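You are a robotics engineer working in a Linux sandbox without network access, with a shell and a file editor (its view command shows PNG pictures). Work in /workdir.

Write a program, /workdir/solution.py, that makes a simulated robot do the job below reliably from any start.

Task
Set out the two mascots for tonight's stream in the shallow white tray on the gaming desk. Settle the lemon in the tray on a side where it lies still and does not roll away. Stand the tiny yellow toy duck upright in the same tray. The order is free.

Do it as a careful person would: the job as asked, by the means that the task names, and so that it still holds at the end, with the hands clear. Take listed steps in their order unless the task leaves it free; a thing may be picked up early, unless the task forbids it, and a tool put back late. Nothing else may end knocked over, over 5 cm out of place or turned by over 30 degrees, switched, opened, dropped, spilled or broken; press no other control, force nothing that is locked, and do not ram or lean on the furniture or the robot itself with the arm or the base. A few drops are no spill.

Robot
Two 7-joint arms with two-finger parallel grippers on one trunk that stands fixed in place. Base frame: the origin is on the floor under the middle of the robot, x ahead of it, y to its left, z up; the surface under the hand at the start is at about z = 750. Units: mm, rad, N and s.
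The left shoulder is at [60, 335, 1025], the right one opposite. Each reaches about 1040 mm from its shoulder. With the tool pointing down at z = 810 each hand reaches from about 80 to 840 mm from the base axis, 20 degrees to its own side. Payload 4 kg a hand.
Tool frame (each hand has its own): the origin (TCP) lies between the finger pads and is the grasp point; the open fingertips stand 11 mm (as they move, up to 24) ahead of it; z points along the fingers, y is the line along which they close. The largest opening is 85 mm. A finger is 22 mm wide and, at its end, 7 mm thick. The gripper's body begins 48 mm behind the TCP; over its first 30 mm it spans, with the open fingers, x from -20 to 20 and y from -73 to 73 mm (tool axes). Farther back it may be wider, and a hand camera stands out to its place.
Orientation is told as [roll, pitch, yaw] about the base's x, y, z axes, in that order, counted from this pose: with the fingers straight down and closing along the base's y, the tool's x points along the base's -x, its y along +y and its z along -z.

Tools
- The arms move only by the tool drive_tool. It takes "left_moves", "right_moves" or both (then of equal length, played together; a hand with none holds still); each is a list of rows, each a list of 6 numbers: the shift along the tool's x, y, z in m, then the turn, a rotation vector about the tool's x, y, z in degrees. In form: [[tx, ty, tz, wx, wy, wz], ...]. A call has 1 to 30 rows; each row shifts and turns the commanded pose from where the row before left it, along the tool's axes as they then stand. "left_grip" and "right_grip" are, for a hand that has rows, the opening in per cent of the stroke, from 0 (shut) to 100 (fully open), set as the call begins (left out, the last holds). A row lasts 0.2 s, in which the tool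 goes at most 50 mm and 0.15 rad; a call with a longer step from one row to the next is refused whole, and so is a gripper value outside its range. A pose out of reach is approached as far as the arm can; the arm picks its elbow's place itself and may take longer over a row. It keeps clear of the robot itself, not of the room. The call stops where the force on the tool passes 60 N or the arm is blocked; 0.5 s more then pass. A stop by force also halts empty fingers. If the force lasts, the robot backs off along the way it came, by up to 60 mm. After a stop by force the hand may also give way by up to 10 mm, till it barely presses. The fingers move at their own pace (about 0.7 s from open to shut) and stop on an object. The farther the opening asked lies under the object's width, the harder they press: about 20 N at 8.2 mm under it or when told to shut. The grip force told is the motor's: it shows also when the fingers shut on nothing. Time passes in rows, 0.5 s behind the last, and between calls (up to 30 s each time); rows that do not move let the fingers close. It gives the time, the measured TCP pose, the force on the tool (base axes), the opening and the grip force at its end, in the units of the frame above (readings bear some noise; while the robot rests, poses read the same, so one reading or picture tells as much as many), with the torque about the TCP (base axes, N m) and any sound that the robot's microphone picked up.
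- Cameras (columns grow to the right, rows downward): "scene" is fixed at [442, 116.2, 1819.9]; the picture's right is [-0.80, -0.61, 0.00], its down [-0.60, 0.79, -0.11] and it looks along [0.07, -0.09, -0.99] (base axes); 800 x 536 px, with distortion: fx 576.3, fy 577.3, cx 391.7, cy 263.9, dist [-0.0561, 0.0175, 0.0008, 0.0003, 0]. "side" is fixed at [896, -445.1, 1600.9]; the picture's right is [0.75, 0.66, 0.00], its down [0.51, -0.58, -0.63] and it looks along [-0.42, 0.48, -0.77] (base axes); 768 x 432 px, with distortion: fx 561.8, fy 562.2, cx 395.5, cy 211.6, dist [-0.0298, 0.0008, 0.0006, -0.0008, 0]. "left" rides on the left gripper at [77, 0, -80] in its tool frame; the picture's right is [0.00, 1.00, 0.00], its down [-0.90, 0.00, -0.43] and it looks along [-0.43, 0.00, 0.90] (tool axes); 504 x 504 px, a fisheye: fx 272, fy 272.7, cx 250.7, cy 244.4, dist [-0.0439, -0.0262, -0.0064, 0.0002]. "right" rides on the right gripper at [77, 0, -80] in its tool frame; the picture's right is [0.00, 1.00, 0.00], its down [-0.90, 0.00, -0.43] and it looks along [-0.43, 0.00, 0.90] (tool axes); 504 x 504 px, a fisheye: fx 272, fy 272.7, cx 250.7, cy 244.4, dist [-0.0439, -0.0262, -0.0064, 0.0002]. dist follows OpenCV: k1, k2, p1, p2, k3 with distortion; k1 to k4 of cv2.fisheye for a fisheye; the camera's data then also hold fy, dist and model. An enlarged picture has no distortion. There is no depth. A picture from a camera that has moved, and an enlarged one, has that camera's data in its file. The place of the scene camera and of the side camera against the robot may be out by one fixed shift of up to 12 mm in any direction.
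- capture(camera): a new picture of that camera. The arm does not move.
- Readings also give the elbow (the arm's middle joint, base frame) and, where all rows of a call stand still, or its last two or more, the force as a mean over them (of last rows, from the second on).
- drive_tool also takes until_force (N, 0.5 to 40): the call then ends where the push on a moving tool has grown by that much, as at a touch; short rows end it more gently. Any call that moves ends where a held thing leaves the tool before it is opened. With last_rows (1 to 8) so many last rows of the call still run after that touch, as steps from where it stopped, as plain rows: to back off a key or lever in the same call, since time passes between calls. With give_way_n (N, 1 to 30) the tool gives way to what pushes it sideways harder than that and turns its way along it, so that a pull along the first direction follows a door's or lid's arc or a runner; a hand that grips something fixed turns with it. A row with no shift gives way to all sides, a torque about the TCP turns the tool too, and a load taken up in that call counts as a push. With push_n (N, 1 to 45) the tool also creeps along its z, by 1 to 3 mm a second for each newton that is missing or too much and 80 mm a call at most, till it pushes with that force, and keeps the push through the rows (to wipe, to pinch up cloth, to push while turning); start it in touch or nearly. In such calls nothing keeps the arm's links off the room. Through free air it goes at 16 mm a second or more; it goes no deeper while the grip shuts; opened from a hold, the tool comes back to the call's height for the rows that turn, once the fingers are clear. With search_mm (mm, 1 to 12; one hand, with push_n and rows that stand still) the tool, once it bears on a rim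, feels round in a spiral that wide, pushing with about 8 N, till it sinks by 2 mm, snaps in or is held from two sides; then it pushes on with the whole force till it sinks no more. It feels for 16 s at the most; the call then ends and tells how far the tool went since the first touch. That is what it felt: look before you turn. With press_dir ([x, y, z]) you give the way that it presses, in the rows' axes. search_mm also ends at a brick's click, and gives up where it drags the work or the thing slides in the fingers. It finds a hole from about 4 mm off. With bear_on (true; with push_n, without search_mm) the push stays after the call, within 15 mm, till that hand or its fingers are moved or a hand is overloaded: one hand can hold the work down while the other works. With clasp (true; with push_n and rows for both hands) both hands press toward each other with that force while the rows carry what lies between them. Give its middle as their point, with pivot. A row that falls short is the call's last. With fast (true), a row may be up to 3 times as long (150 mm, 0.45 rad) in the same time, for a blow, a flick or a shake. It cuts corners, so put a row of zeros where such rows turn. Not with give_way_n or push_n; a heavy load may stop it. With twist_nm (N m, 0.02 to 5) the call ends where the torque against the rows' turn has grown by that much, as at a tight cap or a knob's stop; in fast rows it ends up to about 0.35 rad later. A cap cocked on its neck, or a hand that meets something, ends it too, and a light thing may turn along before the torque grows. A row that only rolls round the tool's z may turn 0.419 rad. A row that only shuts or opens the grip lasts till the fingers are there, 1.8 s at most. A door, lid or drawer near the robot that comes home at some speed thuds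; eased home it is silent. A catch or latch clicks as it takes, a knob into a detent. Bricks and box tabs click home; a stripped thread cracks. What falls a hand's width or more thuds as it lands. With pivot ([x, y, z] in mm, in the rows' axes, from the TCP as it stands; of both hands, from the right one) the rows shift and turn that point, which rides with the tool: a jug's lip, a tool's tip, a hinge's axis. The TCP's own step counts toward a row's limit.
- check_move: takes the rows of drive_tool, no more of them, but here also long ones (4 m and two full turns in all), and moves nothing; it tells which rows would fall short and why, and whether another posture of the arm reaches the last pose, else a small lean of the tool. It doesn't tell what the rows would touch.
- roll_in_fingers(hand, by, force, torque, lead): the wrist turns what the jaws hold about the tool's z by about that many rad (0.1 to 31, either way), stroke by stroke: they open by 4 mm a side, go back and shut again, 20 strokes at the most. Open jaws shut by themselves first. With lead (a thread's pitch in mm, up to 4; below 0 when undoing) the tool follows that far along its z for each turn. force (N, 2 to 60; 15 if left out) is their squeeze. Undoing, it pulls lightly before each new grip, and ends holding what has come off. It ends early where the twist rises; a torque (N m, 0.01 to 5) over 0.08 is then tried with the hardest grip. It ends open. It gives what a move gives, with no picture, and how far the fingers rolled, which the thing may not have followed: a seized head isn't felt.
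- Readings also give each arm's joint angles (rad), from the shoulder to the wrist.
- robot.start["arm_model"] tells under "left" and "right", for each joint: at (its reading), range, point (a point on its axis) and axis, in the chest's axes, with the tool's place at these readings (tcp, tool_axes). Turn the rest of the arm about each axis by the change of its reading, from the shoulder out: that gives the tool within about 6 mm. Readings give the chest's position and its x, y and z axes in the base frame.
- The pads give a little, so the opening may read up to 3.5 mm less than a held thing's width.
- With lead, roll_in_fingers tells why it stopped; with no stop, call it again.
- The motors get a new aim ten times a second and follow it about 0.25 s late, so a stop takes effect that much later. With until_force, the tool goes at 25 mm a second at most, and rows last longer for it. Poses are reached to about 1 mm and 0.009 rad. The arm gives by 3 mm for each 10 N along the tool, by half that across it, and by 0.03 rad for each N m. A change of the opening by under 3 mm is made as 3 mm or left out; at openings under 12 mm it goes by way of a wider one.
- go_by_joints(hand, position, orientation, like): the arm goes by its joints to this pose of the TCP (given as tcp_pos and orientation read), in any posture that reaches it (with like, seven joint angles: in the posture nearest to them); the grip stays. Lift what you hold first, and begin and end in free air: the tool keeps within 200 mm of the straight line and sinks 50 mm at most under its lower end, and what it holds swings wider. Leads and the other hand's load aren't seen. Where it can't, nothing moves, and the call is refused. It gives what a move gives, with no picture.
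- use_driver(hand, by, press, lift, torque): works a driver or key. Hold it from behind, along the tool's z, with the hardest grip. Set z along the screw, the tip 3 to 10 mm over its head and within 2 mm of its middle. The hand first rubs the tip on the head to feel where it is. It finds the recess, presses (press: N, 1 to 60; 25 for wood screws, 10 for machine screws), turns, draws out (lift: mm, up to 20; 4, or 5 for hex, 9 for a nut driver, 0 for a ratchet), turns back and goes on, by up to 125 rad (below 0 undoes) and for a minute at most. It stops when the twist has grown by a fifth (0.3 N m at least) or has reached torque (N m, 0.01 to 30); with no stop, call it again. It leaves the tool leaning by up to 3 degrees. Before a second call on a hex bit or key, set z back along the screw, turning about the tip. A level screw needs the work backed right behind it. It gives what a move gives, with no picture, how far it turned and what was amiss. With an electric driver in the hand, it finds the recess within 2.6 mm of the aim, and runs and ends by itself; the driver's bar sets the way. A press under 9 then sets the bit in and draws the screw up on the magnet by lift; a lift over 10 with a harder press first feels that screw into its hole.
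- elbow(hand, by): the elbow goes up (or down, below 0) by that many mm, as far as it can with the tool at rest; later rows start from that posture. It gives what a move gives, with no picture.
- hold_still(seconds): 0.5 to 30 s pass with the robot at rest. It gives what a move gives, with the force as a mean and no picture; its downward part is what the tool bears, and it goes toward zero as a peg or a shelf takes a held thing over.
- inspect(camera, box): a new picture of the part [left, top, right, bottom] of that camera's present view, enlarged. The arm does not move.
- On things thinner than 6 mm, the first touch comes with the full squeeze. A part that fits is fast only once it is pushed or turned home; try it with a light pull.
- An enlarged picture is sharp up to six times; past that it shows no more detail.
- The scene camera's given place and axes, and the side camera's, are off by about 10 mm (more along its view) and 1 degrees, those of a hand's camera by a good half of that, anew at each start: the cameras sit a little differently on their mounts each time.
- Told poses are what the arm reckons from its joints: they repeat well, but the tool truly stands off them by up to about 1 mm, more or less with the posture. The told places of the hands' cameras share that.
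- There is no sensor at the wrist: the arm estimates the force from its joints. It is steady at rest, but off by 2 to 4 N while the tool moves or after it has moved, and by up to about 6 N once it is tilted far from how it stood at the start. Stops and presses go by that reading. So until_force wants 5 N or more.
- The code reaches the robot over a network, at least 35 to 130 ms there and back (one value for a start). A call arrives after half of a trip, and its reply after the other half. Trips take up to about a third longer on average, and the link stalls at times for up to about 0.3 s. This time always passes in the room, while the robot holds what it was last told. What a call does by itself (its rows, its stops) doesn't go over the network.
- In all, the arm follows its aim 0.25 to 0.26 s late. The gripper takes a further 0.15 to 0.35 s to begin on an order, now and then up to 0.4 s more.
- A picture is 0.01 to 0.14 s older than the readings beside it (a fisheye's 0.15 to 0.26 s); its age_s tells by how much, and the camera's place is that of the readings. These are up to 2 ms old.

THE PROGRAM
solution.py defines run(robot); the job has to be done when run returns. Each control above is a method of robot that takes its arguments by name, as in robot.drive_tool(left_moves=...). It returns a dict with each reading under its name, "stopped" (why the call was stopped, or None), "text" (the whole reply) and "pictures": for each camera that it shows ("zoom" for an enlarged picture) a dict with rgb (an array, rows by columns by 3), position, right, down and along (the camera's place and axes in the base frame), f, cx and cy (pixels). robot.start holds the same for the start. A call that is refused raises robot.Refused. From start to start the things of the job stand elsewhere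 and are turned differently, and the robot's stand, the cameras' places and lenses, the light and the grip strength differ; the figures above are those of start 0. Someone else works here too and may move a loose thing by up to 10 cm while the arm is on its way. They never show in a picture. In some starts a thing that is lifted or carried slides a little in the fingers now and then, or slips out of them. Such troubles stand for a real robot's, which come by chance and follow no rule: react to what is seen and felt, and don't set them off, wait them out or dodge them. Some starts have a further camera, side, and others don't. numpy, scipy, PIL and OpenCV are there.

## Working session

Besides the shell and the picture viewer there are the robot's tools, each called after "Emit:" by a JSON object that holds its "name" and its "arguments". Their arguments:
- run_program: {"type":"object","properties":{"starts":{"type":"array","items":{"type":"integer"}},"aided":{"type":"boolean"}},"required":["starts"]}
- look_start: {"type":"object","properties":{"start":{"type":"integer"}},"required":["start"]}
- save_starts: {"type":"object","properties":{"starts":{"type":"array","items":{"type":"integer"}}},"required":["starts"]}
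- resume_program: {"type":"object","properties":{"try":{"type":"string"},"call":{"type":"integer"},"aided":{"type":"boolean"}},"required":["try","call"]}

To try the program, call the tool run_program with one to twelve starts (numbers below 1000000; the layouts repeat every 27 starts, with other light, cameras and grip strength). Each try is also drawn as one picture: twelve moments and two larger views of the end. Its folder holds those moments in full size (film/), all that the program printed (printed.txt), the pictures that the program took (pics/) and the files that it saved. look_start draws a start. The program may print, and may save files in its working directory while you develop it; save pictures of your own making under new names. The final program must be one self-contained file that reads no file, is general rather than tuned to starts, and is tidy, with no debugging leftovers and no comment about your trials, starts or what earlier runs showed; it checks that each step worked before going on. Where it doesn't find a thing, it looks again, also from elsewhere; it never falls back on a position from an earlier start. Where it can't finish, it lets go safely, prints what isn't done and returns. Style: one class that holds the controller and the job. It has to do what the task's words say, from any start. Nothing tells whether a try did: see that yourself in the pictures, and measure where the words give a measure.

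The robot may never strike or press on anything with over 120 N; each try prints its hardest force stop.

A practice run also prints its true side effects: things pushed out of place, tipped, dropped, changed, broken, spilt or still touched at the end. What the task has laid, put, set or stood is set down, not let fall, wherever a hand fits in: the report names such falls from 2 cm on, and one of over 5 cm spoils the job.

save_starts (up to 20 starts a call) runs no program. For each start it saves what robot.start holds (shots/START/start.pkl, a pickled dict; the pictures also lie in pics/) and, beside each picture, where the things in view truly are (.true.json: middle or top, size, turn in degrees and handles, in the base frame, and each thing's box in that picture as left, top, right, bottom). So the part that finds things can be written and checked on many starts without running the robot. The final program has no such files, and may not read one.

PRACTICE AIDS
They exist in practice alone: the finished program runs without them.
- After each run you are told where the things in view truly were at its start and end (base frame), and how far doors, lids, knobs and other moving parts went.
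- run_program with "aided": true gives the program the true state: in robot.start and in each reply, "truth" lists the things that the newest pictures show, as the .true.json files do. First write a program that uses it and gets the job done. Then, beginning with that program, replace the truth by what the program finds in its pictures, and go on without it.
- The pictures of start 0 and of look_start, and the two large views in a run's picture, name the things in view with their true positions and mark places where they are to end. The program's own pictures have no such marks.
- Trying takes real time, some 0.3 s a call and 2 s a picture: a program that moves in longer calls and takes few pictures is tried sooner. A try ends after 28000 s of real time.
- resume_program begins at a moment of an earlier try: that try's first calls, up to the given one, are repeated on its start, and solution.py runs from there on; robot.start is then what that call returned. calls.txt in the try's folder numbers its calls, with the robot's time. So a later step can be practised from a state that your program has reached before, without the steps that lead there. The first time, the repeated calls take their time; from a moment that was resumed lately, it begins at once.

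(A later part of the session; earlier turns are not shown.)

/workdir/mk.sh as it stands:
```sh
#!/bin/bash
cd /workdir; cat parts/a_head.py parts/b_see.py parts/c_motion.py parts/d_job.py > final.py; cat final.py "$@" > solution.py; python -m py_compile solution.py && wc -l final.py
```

```bash
cd /workdir && grep -nE '^ *\. (1[0-9]|2[0-4]) |see (1[0-9]|2[0-9]) ' runs/030_start60/log.txt | cut -c1-140; awk '/RESULT drop 0/{f=1} /RESULT      True/{f=0} f' runs/030_start60/log.txt | sed -E 's/ q \[[^]]*\]//' | sed -n '22,100p' | cut -c1-150
```

```text
11:    . 12 dr l t14 [ 295.3 -158.3  883.5] q [ 1.   0.7 -0.3  1.4  0.2  1.1  1.9] F [-0.7 -0.8 -2.7] w 40.0 0.1 
12:    . 13 go l t16 [ 390.1 -157.8  917.7] q [ 0.8  0.8 -0.3  1.1  0.2  1.3  2. ] F [-3.   1.6 -2.5] w 40.0 0.0 
16:  see 16 left duck [693.8 320.6 852.8] yaw -88 tilt 1 crown 79 ERR [-0.1  9.5 -4.1] true tilt 0
17:  . 17 go l t19 [510.   52.7 947.5] q [ 0.5  0.6 -0.4  1.5  0.6  1.1  1.7] F [-0.4 -0.7 -1.4] w 40.0 0.1 
18:  . 18 go l t21 [630.1 263.5 976. ] q [ 0.2  0.5 -0.3  1.6  0.9  1.   1.4] F [-0.4 -1.  -2.4] w 40.0 0.2 
19:  see 20 left duck [694.5 311.7 855.9] yaw -90 tilt 1 crown 164 ERR [ 0.4  0.5 -1.1] true tilt 0
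23:  . 21 go l t23 [659.5 279.9 940.9] q [ 0.1  0.6 -0.3  1.6  1.   0.9  1.5] F [-2.1  0.8 -1.9] w 40.0 0.0 
24:  . 22 dr l t24 [659.3 280.7 941.5] q [ 0.1  0.6 -0.3  1.6  1.   0.9  1.5] F [-2.4  0.9 -2.8] w 36.0 0.2 
25:  see 24 left duck [694.5 312.2 856.2] yaw -90 tilt 1 crown 158 ERR [ 0.4  1.  -0.8] true tilt 0
27:  see 27 left duck [694.7 311.9 857.1] yaw -90 tilt 1 crown 153 ERR [0.6 0.7 0.1] true tilt 0
  feel_down => True
  . 66 dr l t72 [700.6 159.7 773. ] F [-1.2 -0.3 -0.9] w 42.0 0.0 
  . 67 dr l t74 [699.8 159.9 773.8] F [-1.2 -0.4 -0.3] w 26.4 40.5 
take_duck => held
bring_duck
  . 68 dr l t75 [700.2 160.3 815.1] F [-1.1  1.1 -3. ] w 0.0 32.7 stopped in row 5 (left hand): the held thing left the tool; the commanded p
  put_down_here left
  put_down_here => None
bring_duck => False
find_tray left
  . 70 dr l t79 [700.5 160.7 869.2] F [-0.2  0.9 -0.3] w 0.0 33.0 
  . 71 go l t81 [546.7  -0.3 893.3] F [-0.1  1.8 -2.1] w 0.0 32.6 
  . 72 go l t82 [ 392.6 -160.8  918.2] F [ 0.4 -1.2 -0.6] w 0.0 33.2 
find_tray => (array([ 337.9, -161.1,  753. ]), np.float64(0.5))
locate left
  see 75 left duck None
  see 79 scene duck [662.8 192.4 758. ] yaw 176 tilt 93 crown -94 ERR [-14.7   1.6   0.3] true tilt 90
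  . 80 go l t87 [543.8  31.8 907.2] F [-1.1 -0.9 -1.3] w 0.0 33.2 
  . 81 go l t90 [695.  223.5 896.3] F [-1.7  1.8 -0.7] w 0.0 33.2 
  see 83 left duck [677.2 190.7 758. ] yaw 176 tilt 89 crown -94 ERR [-0.1 -0.2 -0. ] true tilt 90
locate => True
grasps ['hd 14 sl 0 sh (-8, 0) lift 57', 'hd 26 sl 7 sh (-8, 5) lift 58']
take_duck
  . 84 dr l t95 [694.3 224.5 940.5] F [-1.  -0.4 -1.6] w 0.0 33.2 
  . 85 go l t97 [670.7 185.  870.2] F [-1.4 -0.5 -0.5] w 0.0 32.9 
  . 86 dr l t98 [669.9 185.  852.9] F [-2.1  1.   1.8] w 0.0 32.8 
  . 87 dr l t100 [669.6 185.8 853.2] F [-3.3  1.3  1.1] w 42.0 0.0 
  . 88 dr l t102 [671.1 184.6 811.1] F [-3.6 -0.7 -0.7] w 42.0 0.1 
  . 89 dr l t104 [671.5 185.7 789.2] F [ 1.1 -1.3  1.9] w 42.0 0.1 stopped in row 2 (left hand): the force on the tool changed by as much as w
take_duck => blocked
grasps ['hd 14 sl 0 sh (-8, 0) lift 57', 'hd 26 sl 7 sh (-8, 5) lift 58']
take_duck
  . 90 dr l t109 [670.2 185.7 870.8] F [-1.3 -0.8 -1.3] w 42.0 0.0 
  . 91 go l t110 [565.9 111.2 923.2] F [ 0.3  0.4 -1.4] w 42.0 0.1 
  . 92 go l t112 [565.9 111.2 923.1] F [-0.6 -0.2  0.8] w 42.0 0.0 
  . 93 go l t114 [682.  185.2 869.2] F [-2.  -1.9 -0.5] w 42.0 0.0 
  . 94 dr l t115 [681.3 183.9 855.2] F [-0.7  0.1  0.6] w 42.0 0.1 
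  . 95 dr l t116 [681.5 184.2 855.3] F [-0.7  0.1  0.6] w 42.0 0.1 
  see 97 left duck [676.8 191.  758. ] yaw 177 tilt 88 crown -94 ERR [-0.7  0.2  0.4] true tilt 90
  . 98 dr l t118 [676.4 183.3 811.3] F [-0.1 -0.9 -0.2] w 42.0 0.2 
  . 99 dr l t120 [675.1 181.8 788. ] F [-0.4  0.2  0.8] w 42.0 0.5 stopped in row 2 (left hand): the force on the tool changed by as much as w
take_duck => blocked
grasps ['hd 14 sl 0 sh (-8, 0) lift 57']
take_duck
  . 100 dr l t124 [677.9 184.4 869.8] F [-0.3 -1.  -1.2] w 42.0 0.1 
  . 101 go l t126 [566.1 111.5 922.7] F [ 0.5 -0.7 -1.9] w 42.0 0.1 
  . 102 go l t128 [566.3 111.2 923.1] F [-0.4  0.6  0.3] w 42.0 0.0 
  . 103 go l t129 [670.3 185.7 869.9] F [-2.3 -2.  -0.2] w 42.0 0.0 
  . 104 dr l t130 [669.5 186.2 853.2] F [-1.   0.8  2.3] w 42.0 0.1 
  . 105 dr l t131 [669.6 186.  853.6] F [-1.   0.8  2.3] w 42.0 0.2 
  . 106 dr l t134 [669.9 185.3 810.1] F [-3.2  1.7  0.2] w 42.0 0.0 
  . 107 dr l t136 [671.  186.4 780.2] F [ 2.   1.  -1.1] w 42.0 0.1 stopped in row 2 (left hand): the force on the tool changed by as much as w
take_duck => blocked
grasps ['hd 14 sl 0 sh (-8, 0) lift 57']
take_duck
  . 108 dr l t140 [670.2 185.6 870.6] F [-1.   1.  -2.7] w 42.0 0.2 
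  . 109 go l t142 [565.9 110.7 923.4] F [1.4 0.9 0. ] w 42.0 0.1 
  . 110 go l t142 [566.2 111.  922.9] F [ 1.4  0.5 -0.1] w 42.0 0.0 
  . 111 go l t144 [669.8 185.9 869.9] F [-0.3 -0.1  1. ] w 42.0 0.1 
  . 112 dr l t145 [670.1 185.7 853.6] F [0.2 0.5 1.6] w 42.0 0.1 
  . 113 dr l t146 [670.1 185.8 853.7] F [0.3 0.5 1.2] w 42.0 0.1 
  . 114 dr l t148 [669.4 185.5 810.6] F [-1.4  1.9  0.3] w 42.0 0.0 
  . 115 dr l t150 [670.5 185.4 778. ] F [-0.8  0.5  1.1] w 42.0 0.0 
  . 116 dr l t152 [670.3 185.7 779. ] F [-0.7  0.6  0. ] w 42.0 0.1 
  feel_down left
    . 117 dr l t154 [670.1 185.3 772.2] F [-2.6  1.   0.7] w 42.0 0.5 stopped in row 12 (left hand): the force on the tool changed by as much as 
  feel_down => True
  . 118 dr l t155 [670.1 185.5 772.9] F [-2.1  1.1 -0.3] w 42.0 0.1 
  . 119 dr l t157 [670.2 185.6 774. ] F [-3.6  0.2  0.8] w 26.0 40.5 
take_duck => held
bring_duck
  . 120 dr l t158 [669.9 185.6 815.1] F [-2.1  0.4 -1.7] w 26.0 40.9 
  . 121 dr l t160 [669.5 186.1 870.7] F [-1.4  1.3 -3.3] w 26.0 41.1 
  . 122 go l t162 [536.9   0.9 869.9] F [-2.2  2.6 -2.5] w 26.0 40.4 
  . 123 dr l t164 [537.4   1.4 815.9] F [ 0.1  1.1 -1.3] w 26.0 41.4 
  . 124 go l t165 [537.5   1.4 816.3] F [ 0.1  1.1 -1.2] w 26.0 40.8 
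  . 125 go l t174 [453.5 -41.3 816.2] F [-0.1 -0.2 -1.2] w 26.0 41.0 
  . 126 go l t175 [429.9 -77.3 797.5] F [-0.2  1.1  0.5] w 25.6 40.8 
  . 127 go l t176 [ 355.  -163.7  796.8] F [-2.4 -0.7 -1. ] w 25.6 40.8 
```

```bash
cd /workdir && ./mk.sh && wc -l solution.py final.py && cmp solution.py final.py && awk 'length>120' solution.py | wc -l && sed -n 1,330p solution.py
```

```text
1032 final.py
  1032 solution.py
  1032 final.py
  2064 total
0
"""Stand the toy duck and lay the lemon in the white tray (mm, degrees, base frame)."""
import itertools

import cv2
import numpy as np
from scipy.ndimage import gaussian_filter1d, map_coordinates
from scipy.optimize import least_squares
from scipy.spatial.transform import Rotation

UP = np.array([0.0, 0.0, 1.0])
DESK = 750.0
FLOOR, RIM = DESK + 3, DESK + 12
TRAY_HALF = np.array([80.0, 55.0])
STROKE, LEMON_OPENING = 85.0, 71.0
CAMERA = np.array([77.0, 0.0, -80.0])
CRUISE = DESK + 120
ATTEMPTS = 24
SWIVELS = {"left": (12, 22, 32, 2, -10, -22, 42), "right": (-20, -32, -8)}
RESTS = {"left": (np.array([450.0, 110.0, 1030.0]), 0), "right": (np.array([430.0, -450.0, 1020.0]), -45)}

# Places for the mascots, from the middle of the tray's floor along its length and width.
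# The duck, which bounces far, goes to the end that is away from the desk's edge.
DUCK_PLACE, LEMON_PLACE, LEMON_ASIDE = (46, 0, 0), (-28, 0, 0), (27, -160, -3)

# A loudspeaker hangs close behind the duck's perch, so the hand comes in slanted toward it.
SLANT = 35
# The hand can stand up a lying duck whose foot points this way, give or take 22 degrees.
RIGHTING = -130

# The desk's equipment as boxes, from the tray: middle (x, y), half sizes, turn and top.
# Fingertips may touch the laptop's base and the duck's perch, but not the laptop's keys, the mixer,
# key pad, keyboard or mouse, nor the tall things: the laptop's lid and the loudspeaker.
FLAT_TOPS = ((275, 18, 138, 193, 0, 774), (387, 436, 44, 66, 5, 849))
KEEP_OFF = ((262, 28, 12, 122, 0, 777), (234, 374, 74, 94, 8, 816), (18, 248, 97, 85, -4, 779),
            (227, -350, 93, 160, 0, 785), (37, -425, 58, 34, -25, 797))
TALL = ((430, 18, 25, 203, 0, 1040), (493, 507, 100, 95, 28, 1200))
EQUIPMENT = FLAT_TOPS + KEEP_OFF + TALL
# The top of the microphone, over which the left elbow passes.
MICROPHONE = np.linspace((20, 553, 385), (160, 475, 370), 5)
# A place at which a hand can turn all round.
OPEN_AIR = (230, 270, 170)
# The duck's way from the perch, low over open ground on which it can be picked up again.
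OFF_PERCH = ((384, 400, 131), (378, 338, 131), (364, 284, 76), (306, 184, 63))
ROUTE = ((200, 160, 63), (116, 118, 63), (92, 82, 45))

# shape: a union of ellipsoids (middle, radii); axis: its long axis; area: as seen, on average;
# look: the radius of a close look; slack: of its outline; heights: at which its middle may be;
# stops: the distances at which the nearing hand looks at it again;
# lookouts: places (from the tray), headings and slants from which a hand searches for it.
DUCK = {"shape": np.array([(0, 0, 0, 10.6, 8.7, 7.9), (4.1, 0, 12.15, 6.3, 6.3, 6.3),
                           (8.7, 0, 11.1, 6.1, 3, 1.75), (3, 0, 7, 5, 4.8, 3),
                           (0, 0, -7.3, 8.1, 8.1, 0.8), (0, 0, -6.1, 8.1, 8.1, 1)]),
        "axis": 2, "area": 370.0, "look": 28.0, "slack": 0.5, "heights": (DESK + 8, DESK + 140),
        "stops": (75, 32, 0),
        "lookouts": ((200, 260, 250, 30, 25), (60, 0, 200, 0, 0), (370, 310, 180, 75, 0),
                     (220, 130, 220, 0, 10), (100, 200, 240, 45, 0), (30, -90, 240, -20, 10))}
LEMON = {"shape": np.array([(2, 0, 0, 39.5, 29.3, 29.3), (-28, 0, 0, 16, 8, 8)]),
         "axis": 0, "area": 3400.0, "look": 70.0, "slack": 1.8, "heights": (DESK + 28, DESK + 31),
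         "stops": (110, 55, 0),
         "lookouts": ((90, -200, 240, -45, 0), (60, 0, 240, 0, 0), (60, -330, 260, -90, 0))}


def unit(v):
    return v / np.linalg.norm(v, axis=-1, keepdims=True)


def turn(axis, degrees):
    return Rotation.from_rotvec(np.radians(degrees) * unit(np.asarray(axis, float))).as_matrix()


def level(heading):
    """The level unit vector with this heading."""
    return turn(UP, heading)[:, 0]


def heading_of(v):
    return np.degrees(np.arctan2(v[1], v[0]))


def angle_between(a, b):
    return np.degrees(Rotation.from_matrix(a.T @ b).magnitude())


def aim(heading, slant=0.0, camera_over=False):
    """Tool axes for fingers that slant from straight down toward a heading."""
    axes = turn(UP, heading) @ turn((0, 1, 0), -slant) @ np.diag([-1.0, 1.0, -1.0])
    return axes @ turn(UP, 180) if camera_over else axes


def tip_reach(width):
    """How far the fingertips stand ahead of the TCP at this opening."""
    return np.sqrt(57.5 ** 2 - (width / 2 - 5.5) ** 2) - 33


def fingers_depth(axes, width):
    """How far the fingers' lowest corner lies under the TCP."""
    return np.abs(axes[2]) @ (11, width / 2 + 7, tip_reach(width))


def hand_points(width):
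    """Points (tool axes) that fill the hand, its camera and the gap between its fingers."""
    tip, half = tip_reach(width), width / 2
    # Each slice has its middle and half size along x, its half size along y, and its z.
    slices = [(0, 11, half + 8, tip), (0, 8, half + 13, tip - 7), (0, 12, half + 14, tip - 17),
              (0, 14, half + 26, tip - 36), (0, 20, half + 14, tip - 42), (0, 13, half + 31, tip - 50),
              (0, 12, 55 + 0.4 * half, -58), (0, 12, 68, -72), (77, 22, 22, -62), (77, 22, 22, -100)]
    slices += [(0, *sizes, z) for sizes in ((45, 28), (28, 45)) for z in (-85, -140, -230)]
    grid = np.mgrid[-1:1:5j, -1:1:17j, 0:1].reshape(3, -1).T
    return np.concatenate([grid * (half_x, half_y, 0) + (x, 0, z) for x, half_x, half_y, z in slices])


def perched(middle):
    return middle[2] > DESK + 80


def camera_axes(picture):
    return np.array([picture["right"], picture["down"], picture["along"]], float)


def project(picture, points):
    """Pixels at which a picture shows points of the room."""
    x, y, z = np.moveaxis((points - picture["position"]) @ camera_axes(picture).T, -1, 0)
    k = picture.get("dist")
    if picture.get("model") == "fisheye":
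        radius = np.hypot(x, y) + 1e-9
        angle = np.arctan2(radius, z)
        scale = angle * np.polyval([k[3], k[2], k[1], k[0], 1], np.minimum(angle, 1.2) ** 2) / radius
        x, y = x * scale, y * scale
    else:
        x, y = x / np.maximum(z, 1.0), y / np.maximum(z, 1.0)
        if k is not None:
            r2 = np.minimum(x * x + y * y, 1.5)
            scale = np.polyval([k[4], k[1], k[0], 1], r2)
            x, y = (x * scale + 2 * k[2] * x * y + k[3] * (r2 + 2 * x * x),
                    y * scale + 2 * k[3] * x * y + k[2] * (r2 + 2 * y * y))
    return np.stack([x * picture["f"] + picture["cx"],
                     y * picture.get("fy", picture["f"]) + picture["cy"]], -1)


def rays(picture, pixels):
    """Unit vectors along which a picture's pixels look."""
    def along(plane):
        radius = np.linalg.norm(plane, axis=-1, keepdims=True) + 1e-9
        depth = radius / np.tan(radius) if picture.get("model") == "fisheye" else np.ones_like(radius)
        return unit(np.concatenate([plane, depth], -1)) @ camera_axes(picture)

    pixels = np.asarray(pixels, float)
    plane = (pixels - (picture["cx"], picture["cy"])) / picture["f"]
    for _ in range(8 if picture.get("dist") is not None or "fy" in picture else 0):
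        plane += (pixels - project(picture, picture["position"] + 1000 * along(plane))) / picture["f"]
    return along(plane)


def sample(picture, points):
    """The picture's colours at a grid of points of the room."""
    pixels = project(picture, points).astype(np.float32)
    return cv2.remap(picture["rgb"], pixels[..., 0], pixels[..., 1], cv2.INTER_LINEAR)


def fit_edges(picture, lines_at, start, reaches):
    """Fit lines of the room, drawn with their bright side on the left, to a picture's edges.

    Gives the parameters of lines_at and, for each line, the share of it that lies on an edge.
    """
    grey = cv2.GaussianBlur(picture["rgb"][..., 1].astype(np.float32), (0, 0), 0.7)
    spread = np.linspace(0.12, 0.88, 16)[:, None]

    def pixels_at(values):
        lines = lines_at(values)
        return project(picture, lines[:, :1] + spread * (lines[:, 1:] - lines[:, :1]))

    values = np.array(start, float)
    for reach in reaches:
        pixels = pixels_at(values)
        normals = unit(np.gradient(pixels, axis=1))[..., ::-1] * (1, -1)
        offsets = np.arange(-reach, reach + 0.1, 0.25)
        probes = pixels[:, :, None] + offsets[:, None] * normals[:, :, None]
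        profile = map_coordinates(grey, [probes[..., 1], probes[..., 0]], order=1, cval=np.nan)
        rise = np.nan_to_num(profile[..., 8:] - profile[..., :-8])
        seen = rise.max(-1) > 15
        weights = np.maximum(rise - 0.7 * rise.max(-1, keepdims=True), 1e-9)
        weights *= np.abs(offsets[4:-4] - offsets[4:-4][rise.argmax(-1)][..., None]) < 1.6
        edges = pixels + normals * (weights @ offsets[4:-4] / weights.sum(-1))[..., None]
        fit = least_squares(lambda v: (((pixels_at(v) - edges) * normals).sum(-1) * seen).ravel(),
                            values, loss="soft_l1", f_scale=0.7, max_nfev=30)
        values = fit.x
    return values, (seen & (np.abs(fit.fun.reshape(seen.shape)) < 2.2)).mean(1)


def tray_in(picture):
    """The pose (axes, middle of the floor) of the white tray in a picture, or None."""
    cell = 3.0
    xs, ys = np.arange(50, 750, cell), np.arange(-600, 400, cell)
    grid = np.stack([*np.meshgrid(xs, ys), np.full((len(ys), len(xs)), RIM)], -1)
    top_view = np.log(sample(picture, grid)[..., 1].astype(np.float32) + 30)
    spots = cell * np.stack(np.meshgrid(np.arange(-36, 37), np.arange(-36, 37)), -1)
    best = (0.0, None)
    for yaw in range(-90, 90, 6):
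        local = spots @ turn(UP, yaw)[:2, :2]
        beyond = np.abs(local) - TRAY_HALF
        contrasts = []
        for axis, sign in itertools.product((0, 1), (1, -1)):
            side = (sign * local[..., axis] > 0) & (beyond[..., 1 - axis] < -4)
            inner, outer = (side & (np.abs(beyond[..., axis] - middle) < 7) for middle in (-8, 10))
            contrasts.append(cv2.filter2D(top_view, -1, inner / inner.sum() - outer / outer.sum()))
        score = np.min(contrasts, 0) + 0.3 * np.mean(contrasts, 0)
        if score.max() > best[0]:
            best = (score.max(), np.r_[grid.reshape(-1, 3)[score.argmax()], yaw])
    if best[0] < 0.35:
        return None

    def rim(values):
        corners = np.c_[TRAY_HALF * [(1, 1), (-1, 1), (-1, -1), (1, -1)], np.zeros(4)]
        corners = corners @ turn(UP, values[3]).T + values[:3]
        return np.stack([corners, np.roll(corners, -1, 0)], 1)

    scale = picture["f"] / np.linalg.norm(best[1][:3] - picture["position"])
    (x, y, z, yaw), shares = fit_edges(picture, rim, best[1], (2 + 9 * scale, 2 + 4 * scale, 3))
    if np.sort(shares)[1] < 0.5 or shares.min() < 0.2 or abs(z - RIM) > 25:
        return None
    return turn(UP, (yaw + 90) % 180 - 90), np.array([x, y, FLOOR])


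def camera_shift_in(picture, place, axes, width):
    """How far a hand's camera sits off its told place (tool axes), or None.

    The picture shows the hand's dark fingertips against something bright.
    """
    tip, inner, outer = tip_reach(width) - 1.7, width / 2, width / 2 + 7.1
    path = np.array([(-10.1, inner, tip - 20), (-10.1, inner, tip), (10.1, inner, tip),
                     (10.1, outer, tip), (10.1, outer, tip - 6)])
    lines = np.concatenate([np.stack([p[:-1], p[1:]], 1) for p in (path, path[::-1] * (1, -1, 1))])
    grey = cv2.GaussianBlur(picture["rgb"][..., 1].astype(np.float32), (0, 0), 1)
    strength = np.hypot(cv2.Sobel(grey, -1, 1, 0), cv2.Sobel(grey, -1, 0, 1))
    strength = np.minimum(strength, 300) * (cv2.erode(grey, np.ones((7, 7))) < 90)
    strength = cv2.GaussianBlur(strength, (0, 0), 2)
    points = np.concatenate([lines[:, 0] + f * (lines[:, 1] - lines[:, 0]) for f in np.linspace(0.1, 0.9, 5)])
    shifts = np.array(list(itertools.product(range(-15, 16), repeat=3)), float)
    pixels = project(picture, place + (points - shifts[:, None]) @ axes.T).round().astype(int)
    pixels = pixels.clip(0, np.array(grey.shape[::-1]) - 1)
    start = shifts[strength[pixels[..., 1], pixels[..., 0]].sum(1).argmax()]
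    shift, shares = fit_edges(picture, lambda s: place + (lines - s) @ axes.T, start, (6, 4, 3))
    return shift if min(shares[:4].mean(), shares[4:].mean()) > 0.55 else None


def yellowness(rgb):
    red, green, blue = cv2.split(cv2.GaussianBlur(rgb.astype(np.float32), (0, 0), 0.8))
    return (np.minimum(red, green) - blue) / (np.maximum(red, green) + 15)


def outline(picture, point, radius):
    """Rays round the yellow patch that a picture shows near a point, or None."""
    size = 220
    view = point - picture["position"]
    right = unit(np.cross(picture["down"], view))
    patch_axes = np.array([right, np.cross(unit(view), right)]) * 2 * radius / size
    cells = np.stack(np.meshgrid(np.arange(size), np.arange(size)), -1)
    patch = sample(picture, point + (cells - size / 2) @ patch_axes).astype(np.float32)
    yellow = yellowness(patch)
    near = np.hypot(*(cells - size / 2).T) < 0.35 * size
    peak = np.percentile(yellow[near], 95)
    if peak < 0.25:
        return None
    limit = max(0.3 * peak, (peak + np.percentile(yellow[~near], 60)) / 2)
    mask = cv2.morphologyEx((yellow > limit).astype(np.uint8), cv2.MORPH_OPEN, np.ones((3, 3)))
    mask = cv2.morphologyEx(mask, cv2.MORPH_CLOSE, cv2.getStructuringElement(cv2.MORPH_ELLIPSE, (7, 7)))
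    contours = [c for c in cv2.findContours(mask, cv2.RETR_EXTERNAL, cv2.CHAIN_APPROX_NONE)[0]
                if cv2.contourArea(c) > 0.025 * size ** 2]
    if not contours:
        return None
    border = max(contours, key=lambda c: cv2.pointPolygonTest(c, (size / 2, size / 2), True))[:, 0]
    border = gaussian_filter1d(border.astype(float), 2, axis=0, mode="wrap")
    normals = unit(np.roll(border, -3, 0) - np.roll(border, 3, 0) + 1e-9)[:, ::-1] * (-1, 1)
    offsets = np.arange(-3, 7.1, 0.5)
    probes = (border[:, None] + offsets[:, None] * normals[:, None]).astype(np.float32)
    colours = cv2.remap(cv2.GaussianBlur(patch, (0, 0), 0.8), probes[..., 0], probes[..., 1], cv2.INTER_LINEAR)
    change = np.linalg.norm(np.gradient(colours, axis=1), axis=-1) * np.exp(-(offsets / 7) ** 2)
    weights = np.maximum(change - 0.7 * change.max(1, keepdims=True), 1e-9)
    border += normals * (weights @ offsets / weights.sum(1))[:, None]
    return unit(view + (border[np.linspace(0, len(border) - 1, 90).astype(int)] - size / 2) @ patch_axes)


def gaps(shape, axes, place, eye, directions):
    """By how much rays pass outside (or, below zero, inside) a union of ellipsoids."""
    middles, radii = shape[:, None, :3], shape[:, None, 3:]
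    start, along = ((eye - place) @ axes - middles) / radii, unit(directions @ axes / radii)
    nearest = start - along * (start * along).sum(-1, keepdims=True)
    distance = np.linalg.norm(nearest, axis=-1)
    return ((distance - 1) * distance / (np.linalg.norm(nearest / radii, axis=-1) + 1e-9)).min(0)


def extent(thing, axes, direction):
    """How far a mascot reaches from its middle in a direction."""
    local = direction @ axes
    return (thing["shape"][:, :3] @ local + np.linalg.norm(thing["shape"][:, 3:] * local, axis=1)).max()


def resting_turns(thing):
    """Axes in which a mascot may rest, to start a fit from."""
    upright = [turn(UP, yaw) for yaw in range(0, 360, 60)]
    if thing is LEMON:
        return upright
    return upright + [turn(UP, yaw) @ turn((0, 1, 0), 92) @ turn(UP, roll)
                      for yaw in range(0, 360, 45) for roll in range(0, 360, 90)]


def fit_pose(thing, eye, directions, turns, tilt_weight):
    """The pose (axes, middle) in which a mascot shows these outline rays, or None.

    Each fit starts from one of the turns and is held near its tilt with the given weight.
    """
    view = unit(directions.mean(0))
    solid_angle = abs(np.cross(directions - view, np.roll(directions, 1, 0) - view).sum(0) @ view) / 2
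    distance = np.sqrt(thing["area"] / solid_angle)
    freedom = np.r_[[0.3 * distance] * 3, [25] * 3]

    def pose(values, axes):
        return Rotation.from_rotvec(values[3:] / 20).as_matrix() @ axes, values[:3]

    def misfit(values, first_axes):
        axes, middle = pose(values, first_axes)
        off = gaps(thing["shape"], axes, middle, eye, directions) / thing["slack"]
        off *= distance / np.linalg.norm(middle - eye)
        standing = abs(first_axes[2, 2])
        return np.r_[0.5 * np.sign(off) * np.sqrt(np.log1p(4 * off ** 2)),
                     tilt_weight * (axes[2] - first_axes[2]) * (standing, standing, 1)]

    fits = []
    for axes in turns:
        start = np.r_[eye + view * distance - axes @ thing["shape"][:, :3].mean(0) / 2, 0, 0, 0]
```

```bash
cd /workdir && sed -n 330,680p solution.py
```

```text
        start = np.r_[eye + view * distance - axes @ thing["shape"][:, :3].mean(0) / 2, 0, 0, 0]
        fit = least_squares(misfit, start, args=(axes,), method="dogbox", max_nfev=25, ftol=1e-3,
                            bounds=(start - freedom, start + freedom))
        fits.append((fit.cost, np.mean(np.abs(fit.fun) < 0.63), pose(fit.x, axes)))
    _, share, (axes, middle) = min(fits, key=lambda fit: fit[0])
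    height = np.clip(middle[2], *thing["heights"])
    stretch = (height - eye[2]) / (middle[2] - eye[2])
    if share < 0.72 or abs(stretch - 1) > 0.06 + 10 / distance:
        return None
    return axes, eye + stretch * (middle - eye)


def yellow_spots(picture, thing):
    """Places at which yellow patches of a picture could be this mascot, going by their size."""
    yellow = yellowness(picture["rgb"])
    eye = picture["position"]
    spots = []
    for limit in (0.42, 0.3, 0.16):
        _, _, boxes, middles = cv2.connectedComponentsWithStats((yellow > limit).astype(np.uint8))
        for (_, _, width, height, area), pixel in zip(boxes[1:], middles[1:]):
            if area < 25 or area < 0.35 * width * height or max(width, height) > 2.6 * min(width, height):
                continue
            view, across, down = rays(picture, pixel + [(0, 0), (1, 0), (0, 1)])
            scale = 1 / np.sqrt(area * np.linalg.norm(np.cross(across - view, down - view)))
            if view[2] > -0.1:
                continue
            distance = scale * np.sqrt(thing["area"])
            fitting = np.clip(distance, *np.sort((thing["heights"] - eye[2]) / view[2]))
            as_lemon = scale * np.sqrt(LEMON["area"]) * view[2] / (LEMON["heights"][0] - eye[2])
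            if not 0.65 * fitting < distance < 1.5 * fitting:
                continue
            if thing is DUCK and view[2] < -0.6 and 0.75 < as_lemon < 1.4:
                continue
            spot = eye + view * fitting
            if all(np.linalg.norm(np.cross(other - eye, view)) > thing["look"] / 2 for other in spots):
                spots.append(spot)
    return spots


class MascotSetter:
    """Finds the tray, the duck and the lemon in the pictures and sets the two out."""

    def __init__(self, robot):
        self.robot = robot
        self.state = dict(robot.start)
        self.fixed_cameras = [c for c in ("scene", "side") if c in robot.start["pictures"]]
        self.camera_shift = {}
        self.openings = {"left": STROKE, "right": STROKE}
        self.tray = self.desk = None

    # ---- arms

    def call(self, control, **arguments):
        reply = getattr(self.robot, control)(**arguments)
        self.state.update(reply)
        return reply

    def pose(self, hand):
        turned = Rotation.from_euler("xyz", self.state[hand + "_orientation"]).as_matrix()
        return np.array(self.state[hand + "_tcp_pos"], float), turned @ aim(0)

    def width(self, hand):
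        return self.state[hand + "_width"]

    def is_at(self, hand, place, axes):
        now, now_axes = self.pose(hand)
        return np.linalg.norm(now - place) < 4 and angle_between(now_axes, axes) < 2

    def chain(self, hand, angles):
        """The tool's pose and each joint's point and axis at these joint angles."""
        start = self.robot.start
        model = start["arm_model"][hand]
        axes, shift = np.array(start["chest axes"]).T, np.array(start["chest position"])
        steps = Rotation.from_rotvec(unit(np.array(model["axis"])) * (angles - model["at"])[:, None])
        points, hinges = [], []
        for point, hinge, step in zip(model["point"], model["axis"], steps.as_matrix()):
            points.append(axes @ point + shift)
            hinges.append(axes @ hinge)
            axes = axes @ step
            shift = points[-1] - axes @ point
        return (axes @ model["tcp"] + shift, axes @ np.array(model["tool_axes"]).T,
                np.array(points), np.array(hinges))

    def posture(self, hand, place, axes):
        """Joint angles that reach a pose with the elbow up, clear of their limits and the microphone, or None.

        Angles for which the wrist would have to turn all round come last.
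        """
        model = self.robot.start["arm_model"][hand]
        low, high = np.array(model["range"]).T
        tcp, tool, points, _ = self.chain(hand, np.array(model["at"]))
        reach = place + axes @ tool.T @ (points[5] - tcp) - points[1]
        best, best_merit = None, 0
        for swivel in SWIVELS[hand]:
            normal = turn(reach, -swivel) @ unit(np.cross(UP, reach))
            angles = np.array(model["at"], float)
            for _ in range(40):
                tcp, tool, points, hinges = self.chain(hand, angles)
                error = np.r_[(place - tcp) / 300, Rotation.from_matrix(axes @ tool.T).as_rotvec(),
                              normal @ (points[1] - points[3]) / 300]
                if np.abs(error).max() < 2e-3:
                    break
                elbow = np.cross(hinges, points[3] - points) @ normal * (np.arange(7) < 3)
                slopes = np.vstack([np.cross(hinges, tcp - points).T / 300, hinges.T, elbow / 300])
                step = slopes.T @ np.linalg.solve(slopes @ slopes.T + 1e-4 * np.eye(7), error)
                angles += step * min(1, 0.4 / np.abs(step).max())
            else:
                continue
            for joint in (1, 5):
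                if angles[joint] < 0:
                    angles[joint] *= -1
                    angles[[joint - 1, joint + 1]] += np.pi
            angles = (angles + np.pi) % (2 * np.pi) - np.pi
            room = self.elbow_room(points)
            merit = min(room, 125) - 10 * (abs(angles[6] - self.state[hand + "_joint angles"][6]) > 4.5)
            if np.all(np.minimum(angles - low, high - angles) > 0.09) and room > 110 and merit > best_merit:
                best, best_merit = angles, merit
            if best_merit == 125:
                break
        return best

    def elbow_room(self, points):
        """How far from the microphone the upper arm and forearm pass, given their joints' points."""
        if self.desk is None:
            return np.inf
        links = self.in_desk_frame(np.linspace(points[3], points[[1, 5]], 9).reshape(-1, 1, 3))
        return np.linalg.norm(links - MICROPHONE, axis=-1).min()

    def swing(self, hand, place, axes):
        """Go through free air by the joints, in stages that keep near a line; tells whether the hand arrived."""
        goal = self.posture(hand, place, axes)
        if goal is None:
            return False
        start, now = self.pose(hand)[0], np.array(self.state[hand + "_joint angles"])
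        strays = np.array([self.chain(hand, now + share * (goal - now))[0] - start - share * (place - start)
                           for share in (0.25, 0.5, 0.75)])
        count = int(np.sqrt(max(-strays[:, 2].min() / 5, np.linalg.norm(strays, axis=1).max() / 30))) + 1
        for stage in range(1, count + 1):
            angles, position = now + (goal - now) * stage / count, start + (place - start) * stage / count
            turned = axes if stage == count else self.chain(hand, angles)[1]
            try:
                self.call("go_by_joints", hand=hand, position=position.tolist(), like=angles.tolist(),
                          orientation=Rotation.from_matrix(turned @ aim(0)).as_euler("xyz").tolist())
            except self.robot.Refused:
                self.move(hand, position, turned, step=20)
            if self.state["stopped"]:
                return False
        return self.is_at(hand, place, axes)

    def move(self, hand, place, axes=None, step=30.0, touch=None):
        """Go along a straight line, ending at a touch if asked; tells whether the hand arrived."""
        start, start_axes = self.pose(hand)
        axes = start_axes if axes is None else axes
        spin = Rotation.from_matrix(start_axes.T @ axes).as_rotvec()
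        count = int(np.ceil(max(np.linalg.norm(place - start) / step, np.linalg.norm(spin) / 0.12, 1)))
        rows = []
        for i in range(count):
            now = start_axes @ Rotation.from_rotvec(spin * i / count).as_matrix()
            rows.append((np.r_[now.T @ (place - start) / 1000, np.degrees(spin)] / count).tolist())
        options = {} if touch is None else {"until_force": touch}
        for first in range(0, count, 30):
            if self.call("drive_tool", **{hand + "_moves": rows[first:first + 30]}, **options)["stopped"]:
                return False
        return self.is_at(hand, place, axes)

    def grip(self, hand, opening):
        self.openings[hand] = opening
        self.call("drive_tool", **{hand + "_moves": [[0] * 6], hand + "_grip": min(100.0, 100 * opening / STROKE)})

    def holds(self, hand):
        """Whether the fingers squeeze something; as their force can sag for a moment, a doubt is read again."""
        for _ in range(3):
            if self.state[hand + "_grip_force"] <= 3 and self.width(hand) > self.openings[hand] + 1:
                self.call("hold_still", seconds=0.6)
        return self.width(hand) > 8 and self.state[hand + "_grip_force"] > 3

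    def hold_gently(self, hand):
        """Close the fingers on the lemon in steps until they hold it firmly, as a full squeeze would bruise it."""
        for opening in (62, 56.5, 51, 45.5):
            if self.state[hand + "_grip_force"] < 10 and opening < self.width(hand) - 4:
                self.grip(hand, opening)
        return self.holds(hand)

    def rise(self, hand):
        """Draw the hand back and up until it is over everything low on the desk."""
        place, axes = self.pose(hand)
        if place[2] < CRUISE + 45:
            away = UP - 0.6 * axes[:, 2]
            self.move(hand, place + away / away[2] * max(CRUISE - place[2], 45), step=15)

    def would_brush(self, hand, place, axes):
        """Whether the hand would come near the desk's equipment as it swings to a pose."""
        goal = self.posture(hand, place, axes)
        if goal is None or self.desk is None:
            return False
        start, now = self.pose(hand)[0], np.array(self.state[hand + "_joint angles"])
        return any(self.overlap(start + share * (place - start), self.chain(hand, now + share * (goal - now))[1],
                                self.width(hand), 15) for share in np.linspace(0.1, 0.9, 12))

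    def travel(self, hand, place, axes):
        """Go to a pose by way of free air; tells whether the hand arrived."""
        if self.is_at(hand, place, axes):
            return True
        if self.posture(hand, place, axes) is None:
            return False
        self.rise(hand)
        above = place + max(CRUISE - place[2], 0) * UP
        if self.would_brush(hand, above, axes):
            for turned in (self.pose(hand)[1], axes):
                self.swing(hand, self.on_desk(OPEN_AIR), turned)
        return self.swing(hand, above, axes) and (above[2] - place[2] < 1 or self.move(hand, place, axes, touch=8))

    def rest(self, hand):
        place, heading = RESTS[hand]
        self.travel(hand, place, aim(heading))

    def feel_down(self, hand, place, axes):
        """Lower the hand until it touches, as it should at this place; tells whether it got that far."""
        loaded = self.holds(hand)
        for _ in range(2):
            if self.pose(hand)[0][2] < place[2] + 8 or self.move(hand, place + 6 * UP, axes, step=5, touch=7):
                self.move(hand, place - 8 * UP, axes, step=1, touch=6)
            if self.pose(hand)[0][2] < place[2] + 4.5:
                return True
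            if loaded and not self.holds(hand):
                break
        return False

    def let_go(self, hand):
        self.grip(hand, self.width(hand) + 14)
        place, axes = self.pose(hand)
        self.move(hand, place + 45 * unit(UP - 2 * axes[:, 2]), step=8)

    def set_down(self, hand, place, axes, ease=0.0):
        """Lower what the hand holds to the ground and let go; tells whether it was held until then.

        The hand first eases off by so much, lest a finger drag the ground along as it opens.
        """
        self.feel_down(hand, place, axes)
        if ease:
            self.move(hand, self.pose(hand)[0] + ease * UP)
        held = self.holds(hand)
        self.let_go(hand)
        return held

    def put_down_here(self, hand):
        """Stand what the hand holds on whatever is under it."""
        if self.holds(hand):
            self.move(hand, np.r_[self.pose(hand)[0][:2], DESK + 15], step=3, touch=7)
            self.let_go(hand)

    # ---- cameras

    def corrected(self, camera, picture):
        picture = dict(picture, position=np.array(picture["position"], float))
        if camera in self.camera_shift:
            picture["position"] += self.pose(camera)[1] @ self.camera_shift[camera]
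        return picture

    def look(self, camera):
        return self.corrected(camera, self.call("capture", camera=camera)["pictures"][camera])

    def enlarge(self, camera, picture, point, radius):
        """An enlarged picture of a ball round a point that the picture shows, or None."""
        view = unit(point - picture["position"])
        across = unit(np.cross(view, picture["down"]))
        pixels = project(picture, point + radius * np.array([turn(view, a) @ across for a in range(0, 360, 45)]))
        size = picture["rgb"].shape[1::-1]
        box = np.r_[np.clip(pixels.min(0), 0, size), np.clip(pixels.max(0), 0, size)].round().astype(int)
        if min(box[2:] - box[:2]) < 12:
            return None
        try:
            return self.corrected(camera, self.call("inspect", camera=camera, box=box.tolist())["pictures"]["zoom"])
        except self.robot.Refused:
            return None

    def see(self, camera, thing, near=None, like=None, tilt_weight=9.0):
        """A mascot's pose as a camera shows it now, or None; near and like are its expected place and axes."""
        picture = self.look(camera)
        spots = [s for s in yellow_spots(picture, thing) if 100 < s[0] < 950 and abs(s[1]) < 700]
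        if near is not None:
            spots = [near] + sorted(spots, key=lambda spot: np.linalg.norm(spot - near))
        families = [resting_turns(thing)]
        if like is not None:
            families.insert(0, [like @ turn(UP, angle) for angle in (0, 40, -40)])
        for spot in spots[:5]:
            close = self.enlarge(camera, picture, spot, thing["look"])
            directions = None if close is None else outline(close, spot, thing["look"])
            for turns in families if directions is not None else ():
                pose = fit_pose(thing, close["position"], directions, turns, tilt_weight)
                if pose:
                    return pose
        return None

    # ---- the tray

    def in_room(self, local):
        return self.tray[1] + self.tray[0] @ local

    def in_tray_frame(self, points):
        return (points - self.tray[1]) @ self.tray[0]

    def over_tray(self, point, margin=0):
        return np.all(np.abs(self.in_tray_frame(point)[:2]) < TRAY_HALF - margin)

    def hover(self, hand, point, ahead, height):
        """Hold the hand upright at a height, so far ahead of a point that its camera is over it."""
        return any(self.travel(hand, np.r_[(point + ahead * level(heading))[:2], height], aim(heading))
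                   for heading in (0, -45, 45, -90))

    def find_tray(self, hand):
        """Measure the tray from straight above, searching the desk's front where it is not as expected."""
        lookouts = [(340, -150), (340, -50), (400, -230), (280, -150)]
        for lookout in lookouts if self.tray is None else [None] + lookouts:
            if lookout is not None:
                tray = self.hover(hand, np.r_[lookout, 0], 55, DESK + 230) and tray_in(self.look(hand))
                if not tray:
                    continue
                self.tray = tray
            for _ in range(2):
                tray = self.hover(hand, self.tray[1], 55, DESK + 168) and tray_in(self.look(hand))
                if not tray:
                    break
                moved, self.tray = np.linalg.norm(tray[1] - self.tray[1]), tray
                if moved < 30:
                    return
        raise RuntimeError("the tray is not to be seen")

    def calibrate(self, hand):
        """Learn how the hand's camera sits on its mount, from its fingertips over the white tray."""
        if hand in self.camera_shift:
            return
        for heading in (0, -45, 45, -90, 90):
            axes = aim(heading)
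            place = self.in_room((8, 0, 85)) - 48 * level(heading)
            if not self.travel(hand, place, axes):
                continue
            self.grip(hand, 40)
            self.call("hold_still", seconds=0.5)
            place, axes = self.pose(hand)
            close = self.enlarge(hand, self.look(hand), place + 20 * axes[:, 2], 46)
            shift = None if close is None else camera_shift_in(close, place, axes, self.width(hand))
            if shift is not None:
                self.camera_shift[hand] = shift
            self.find_tray(hand)
            if shift is not None:
                return
        raise RuntimeError(f"the {hand} hand's camera does not show its fingertips")

    def on_desk(self, local):
        return self.desk[1] + self.desk[0] @ local
```

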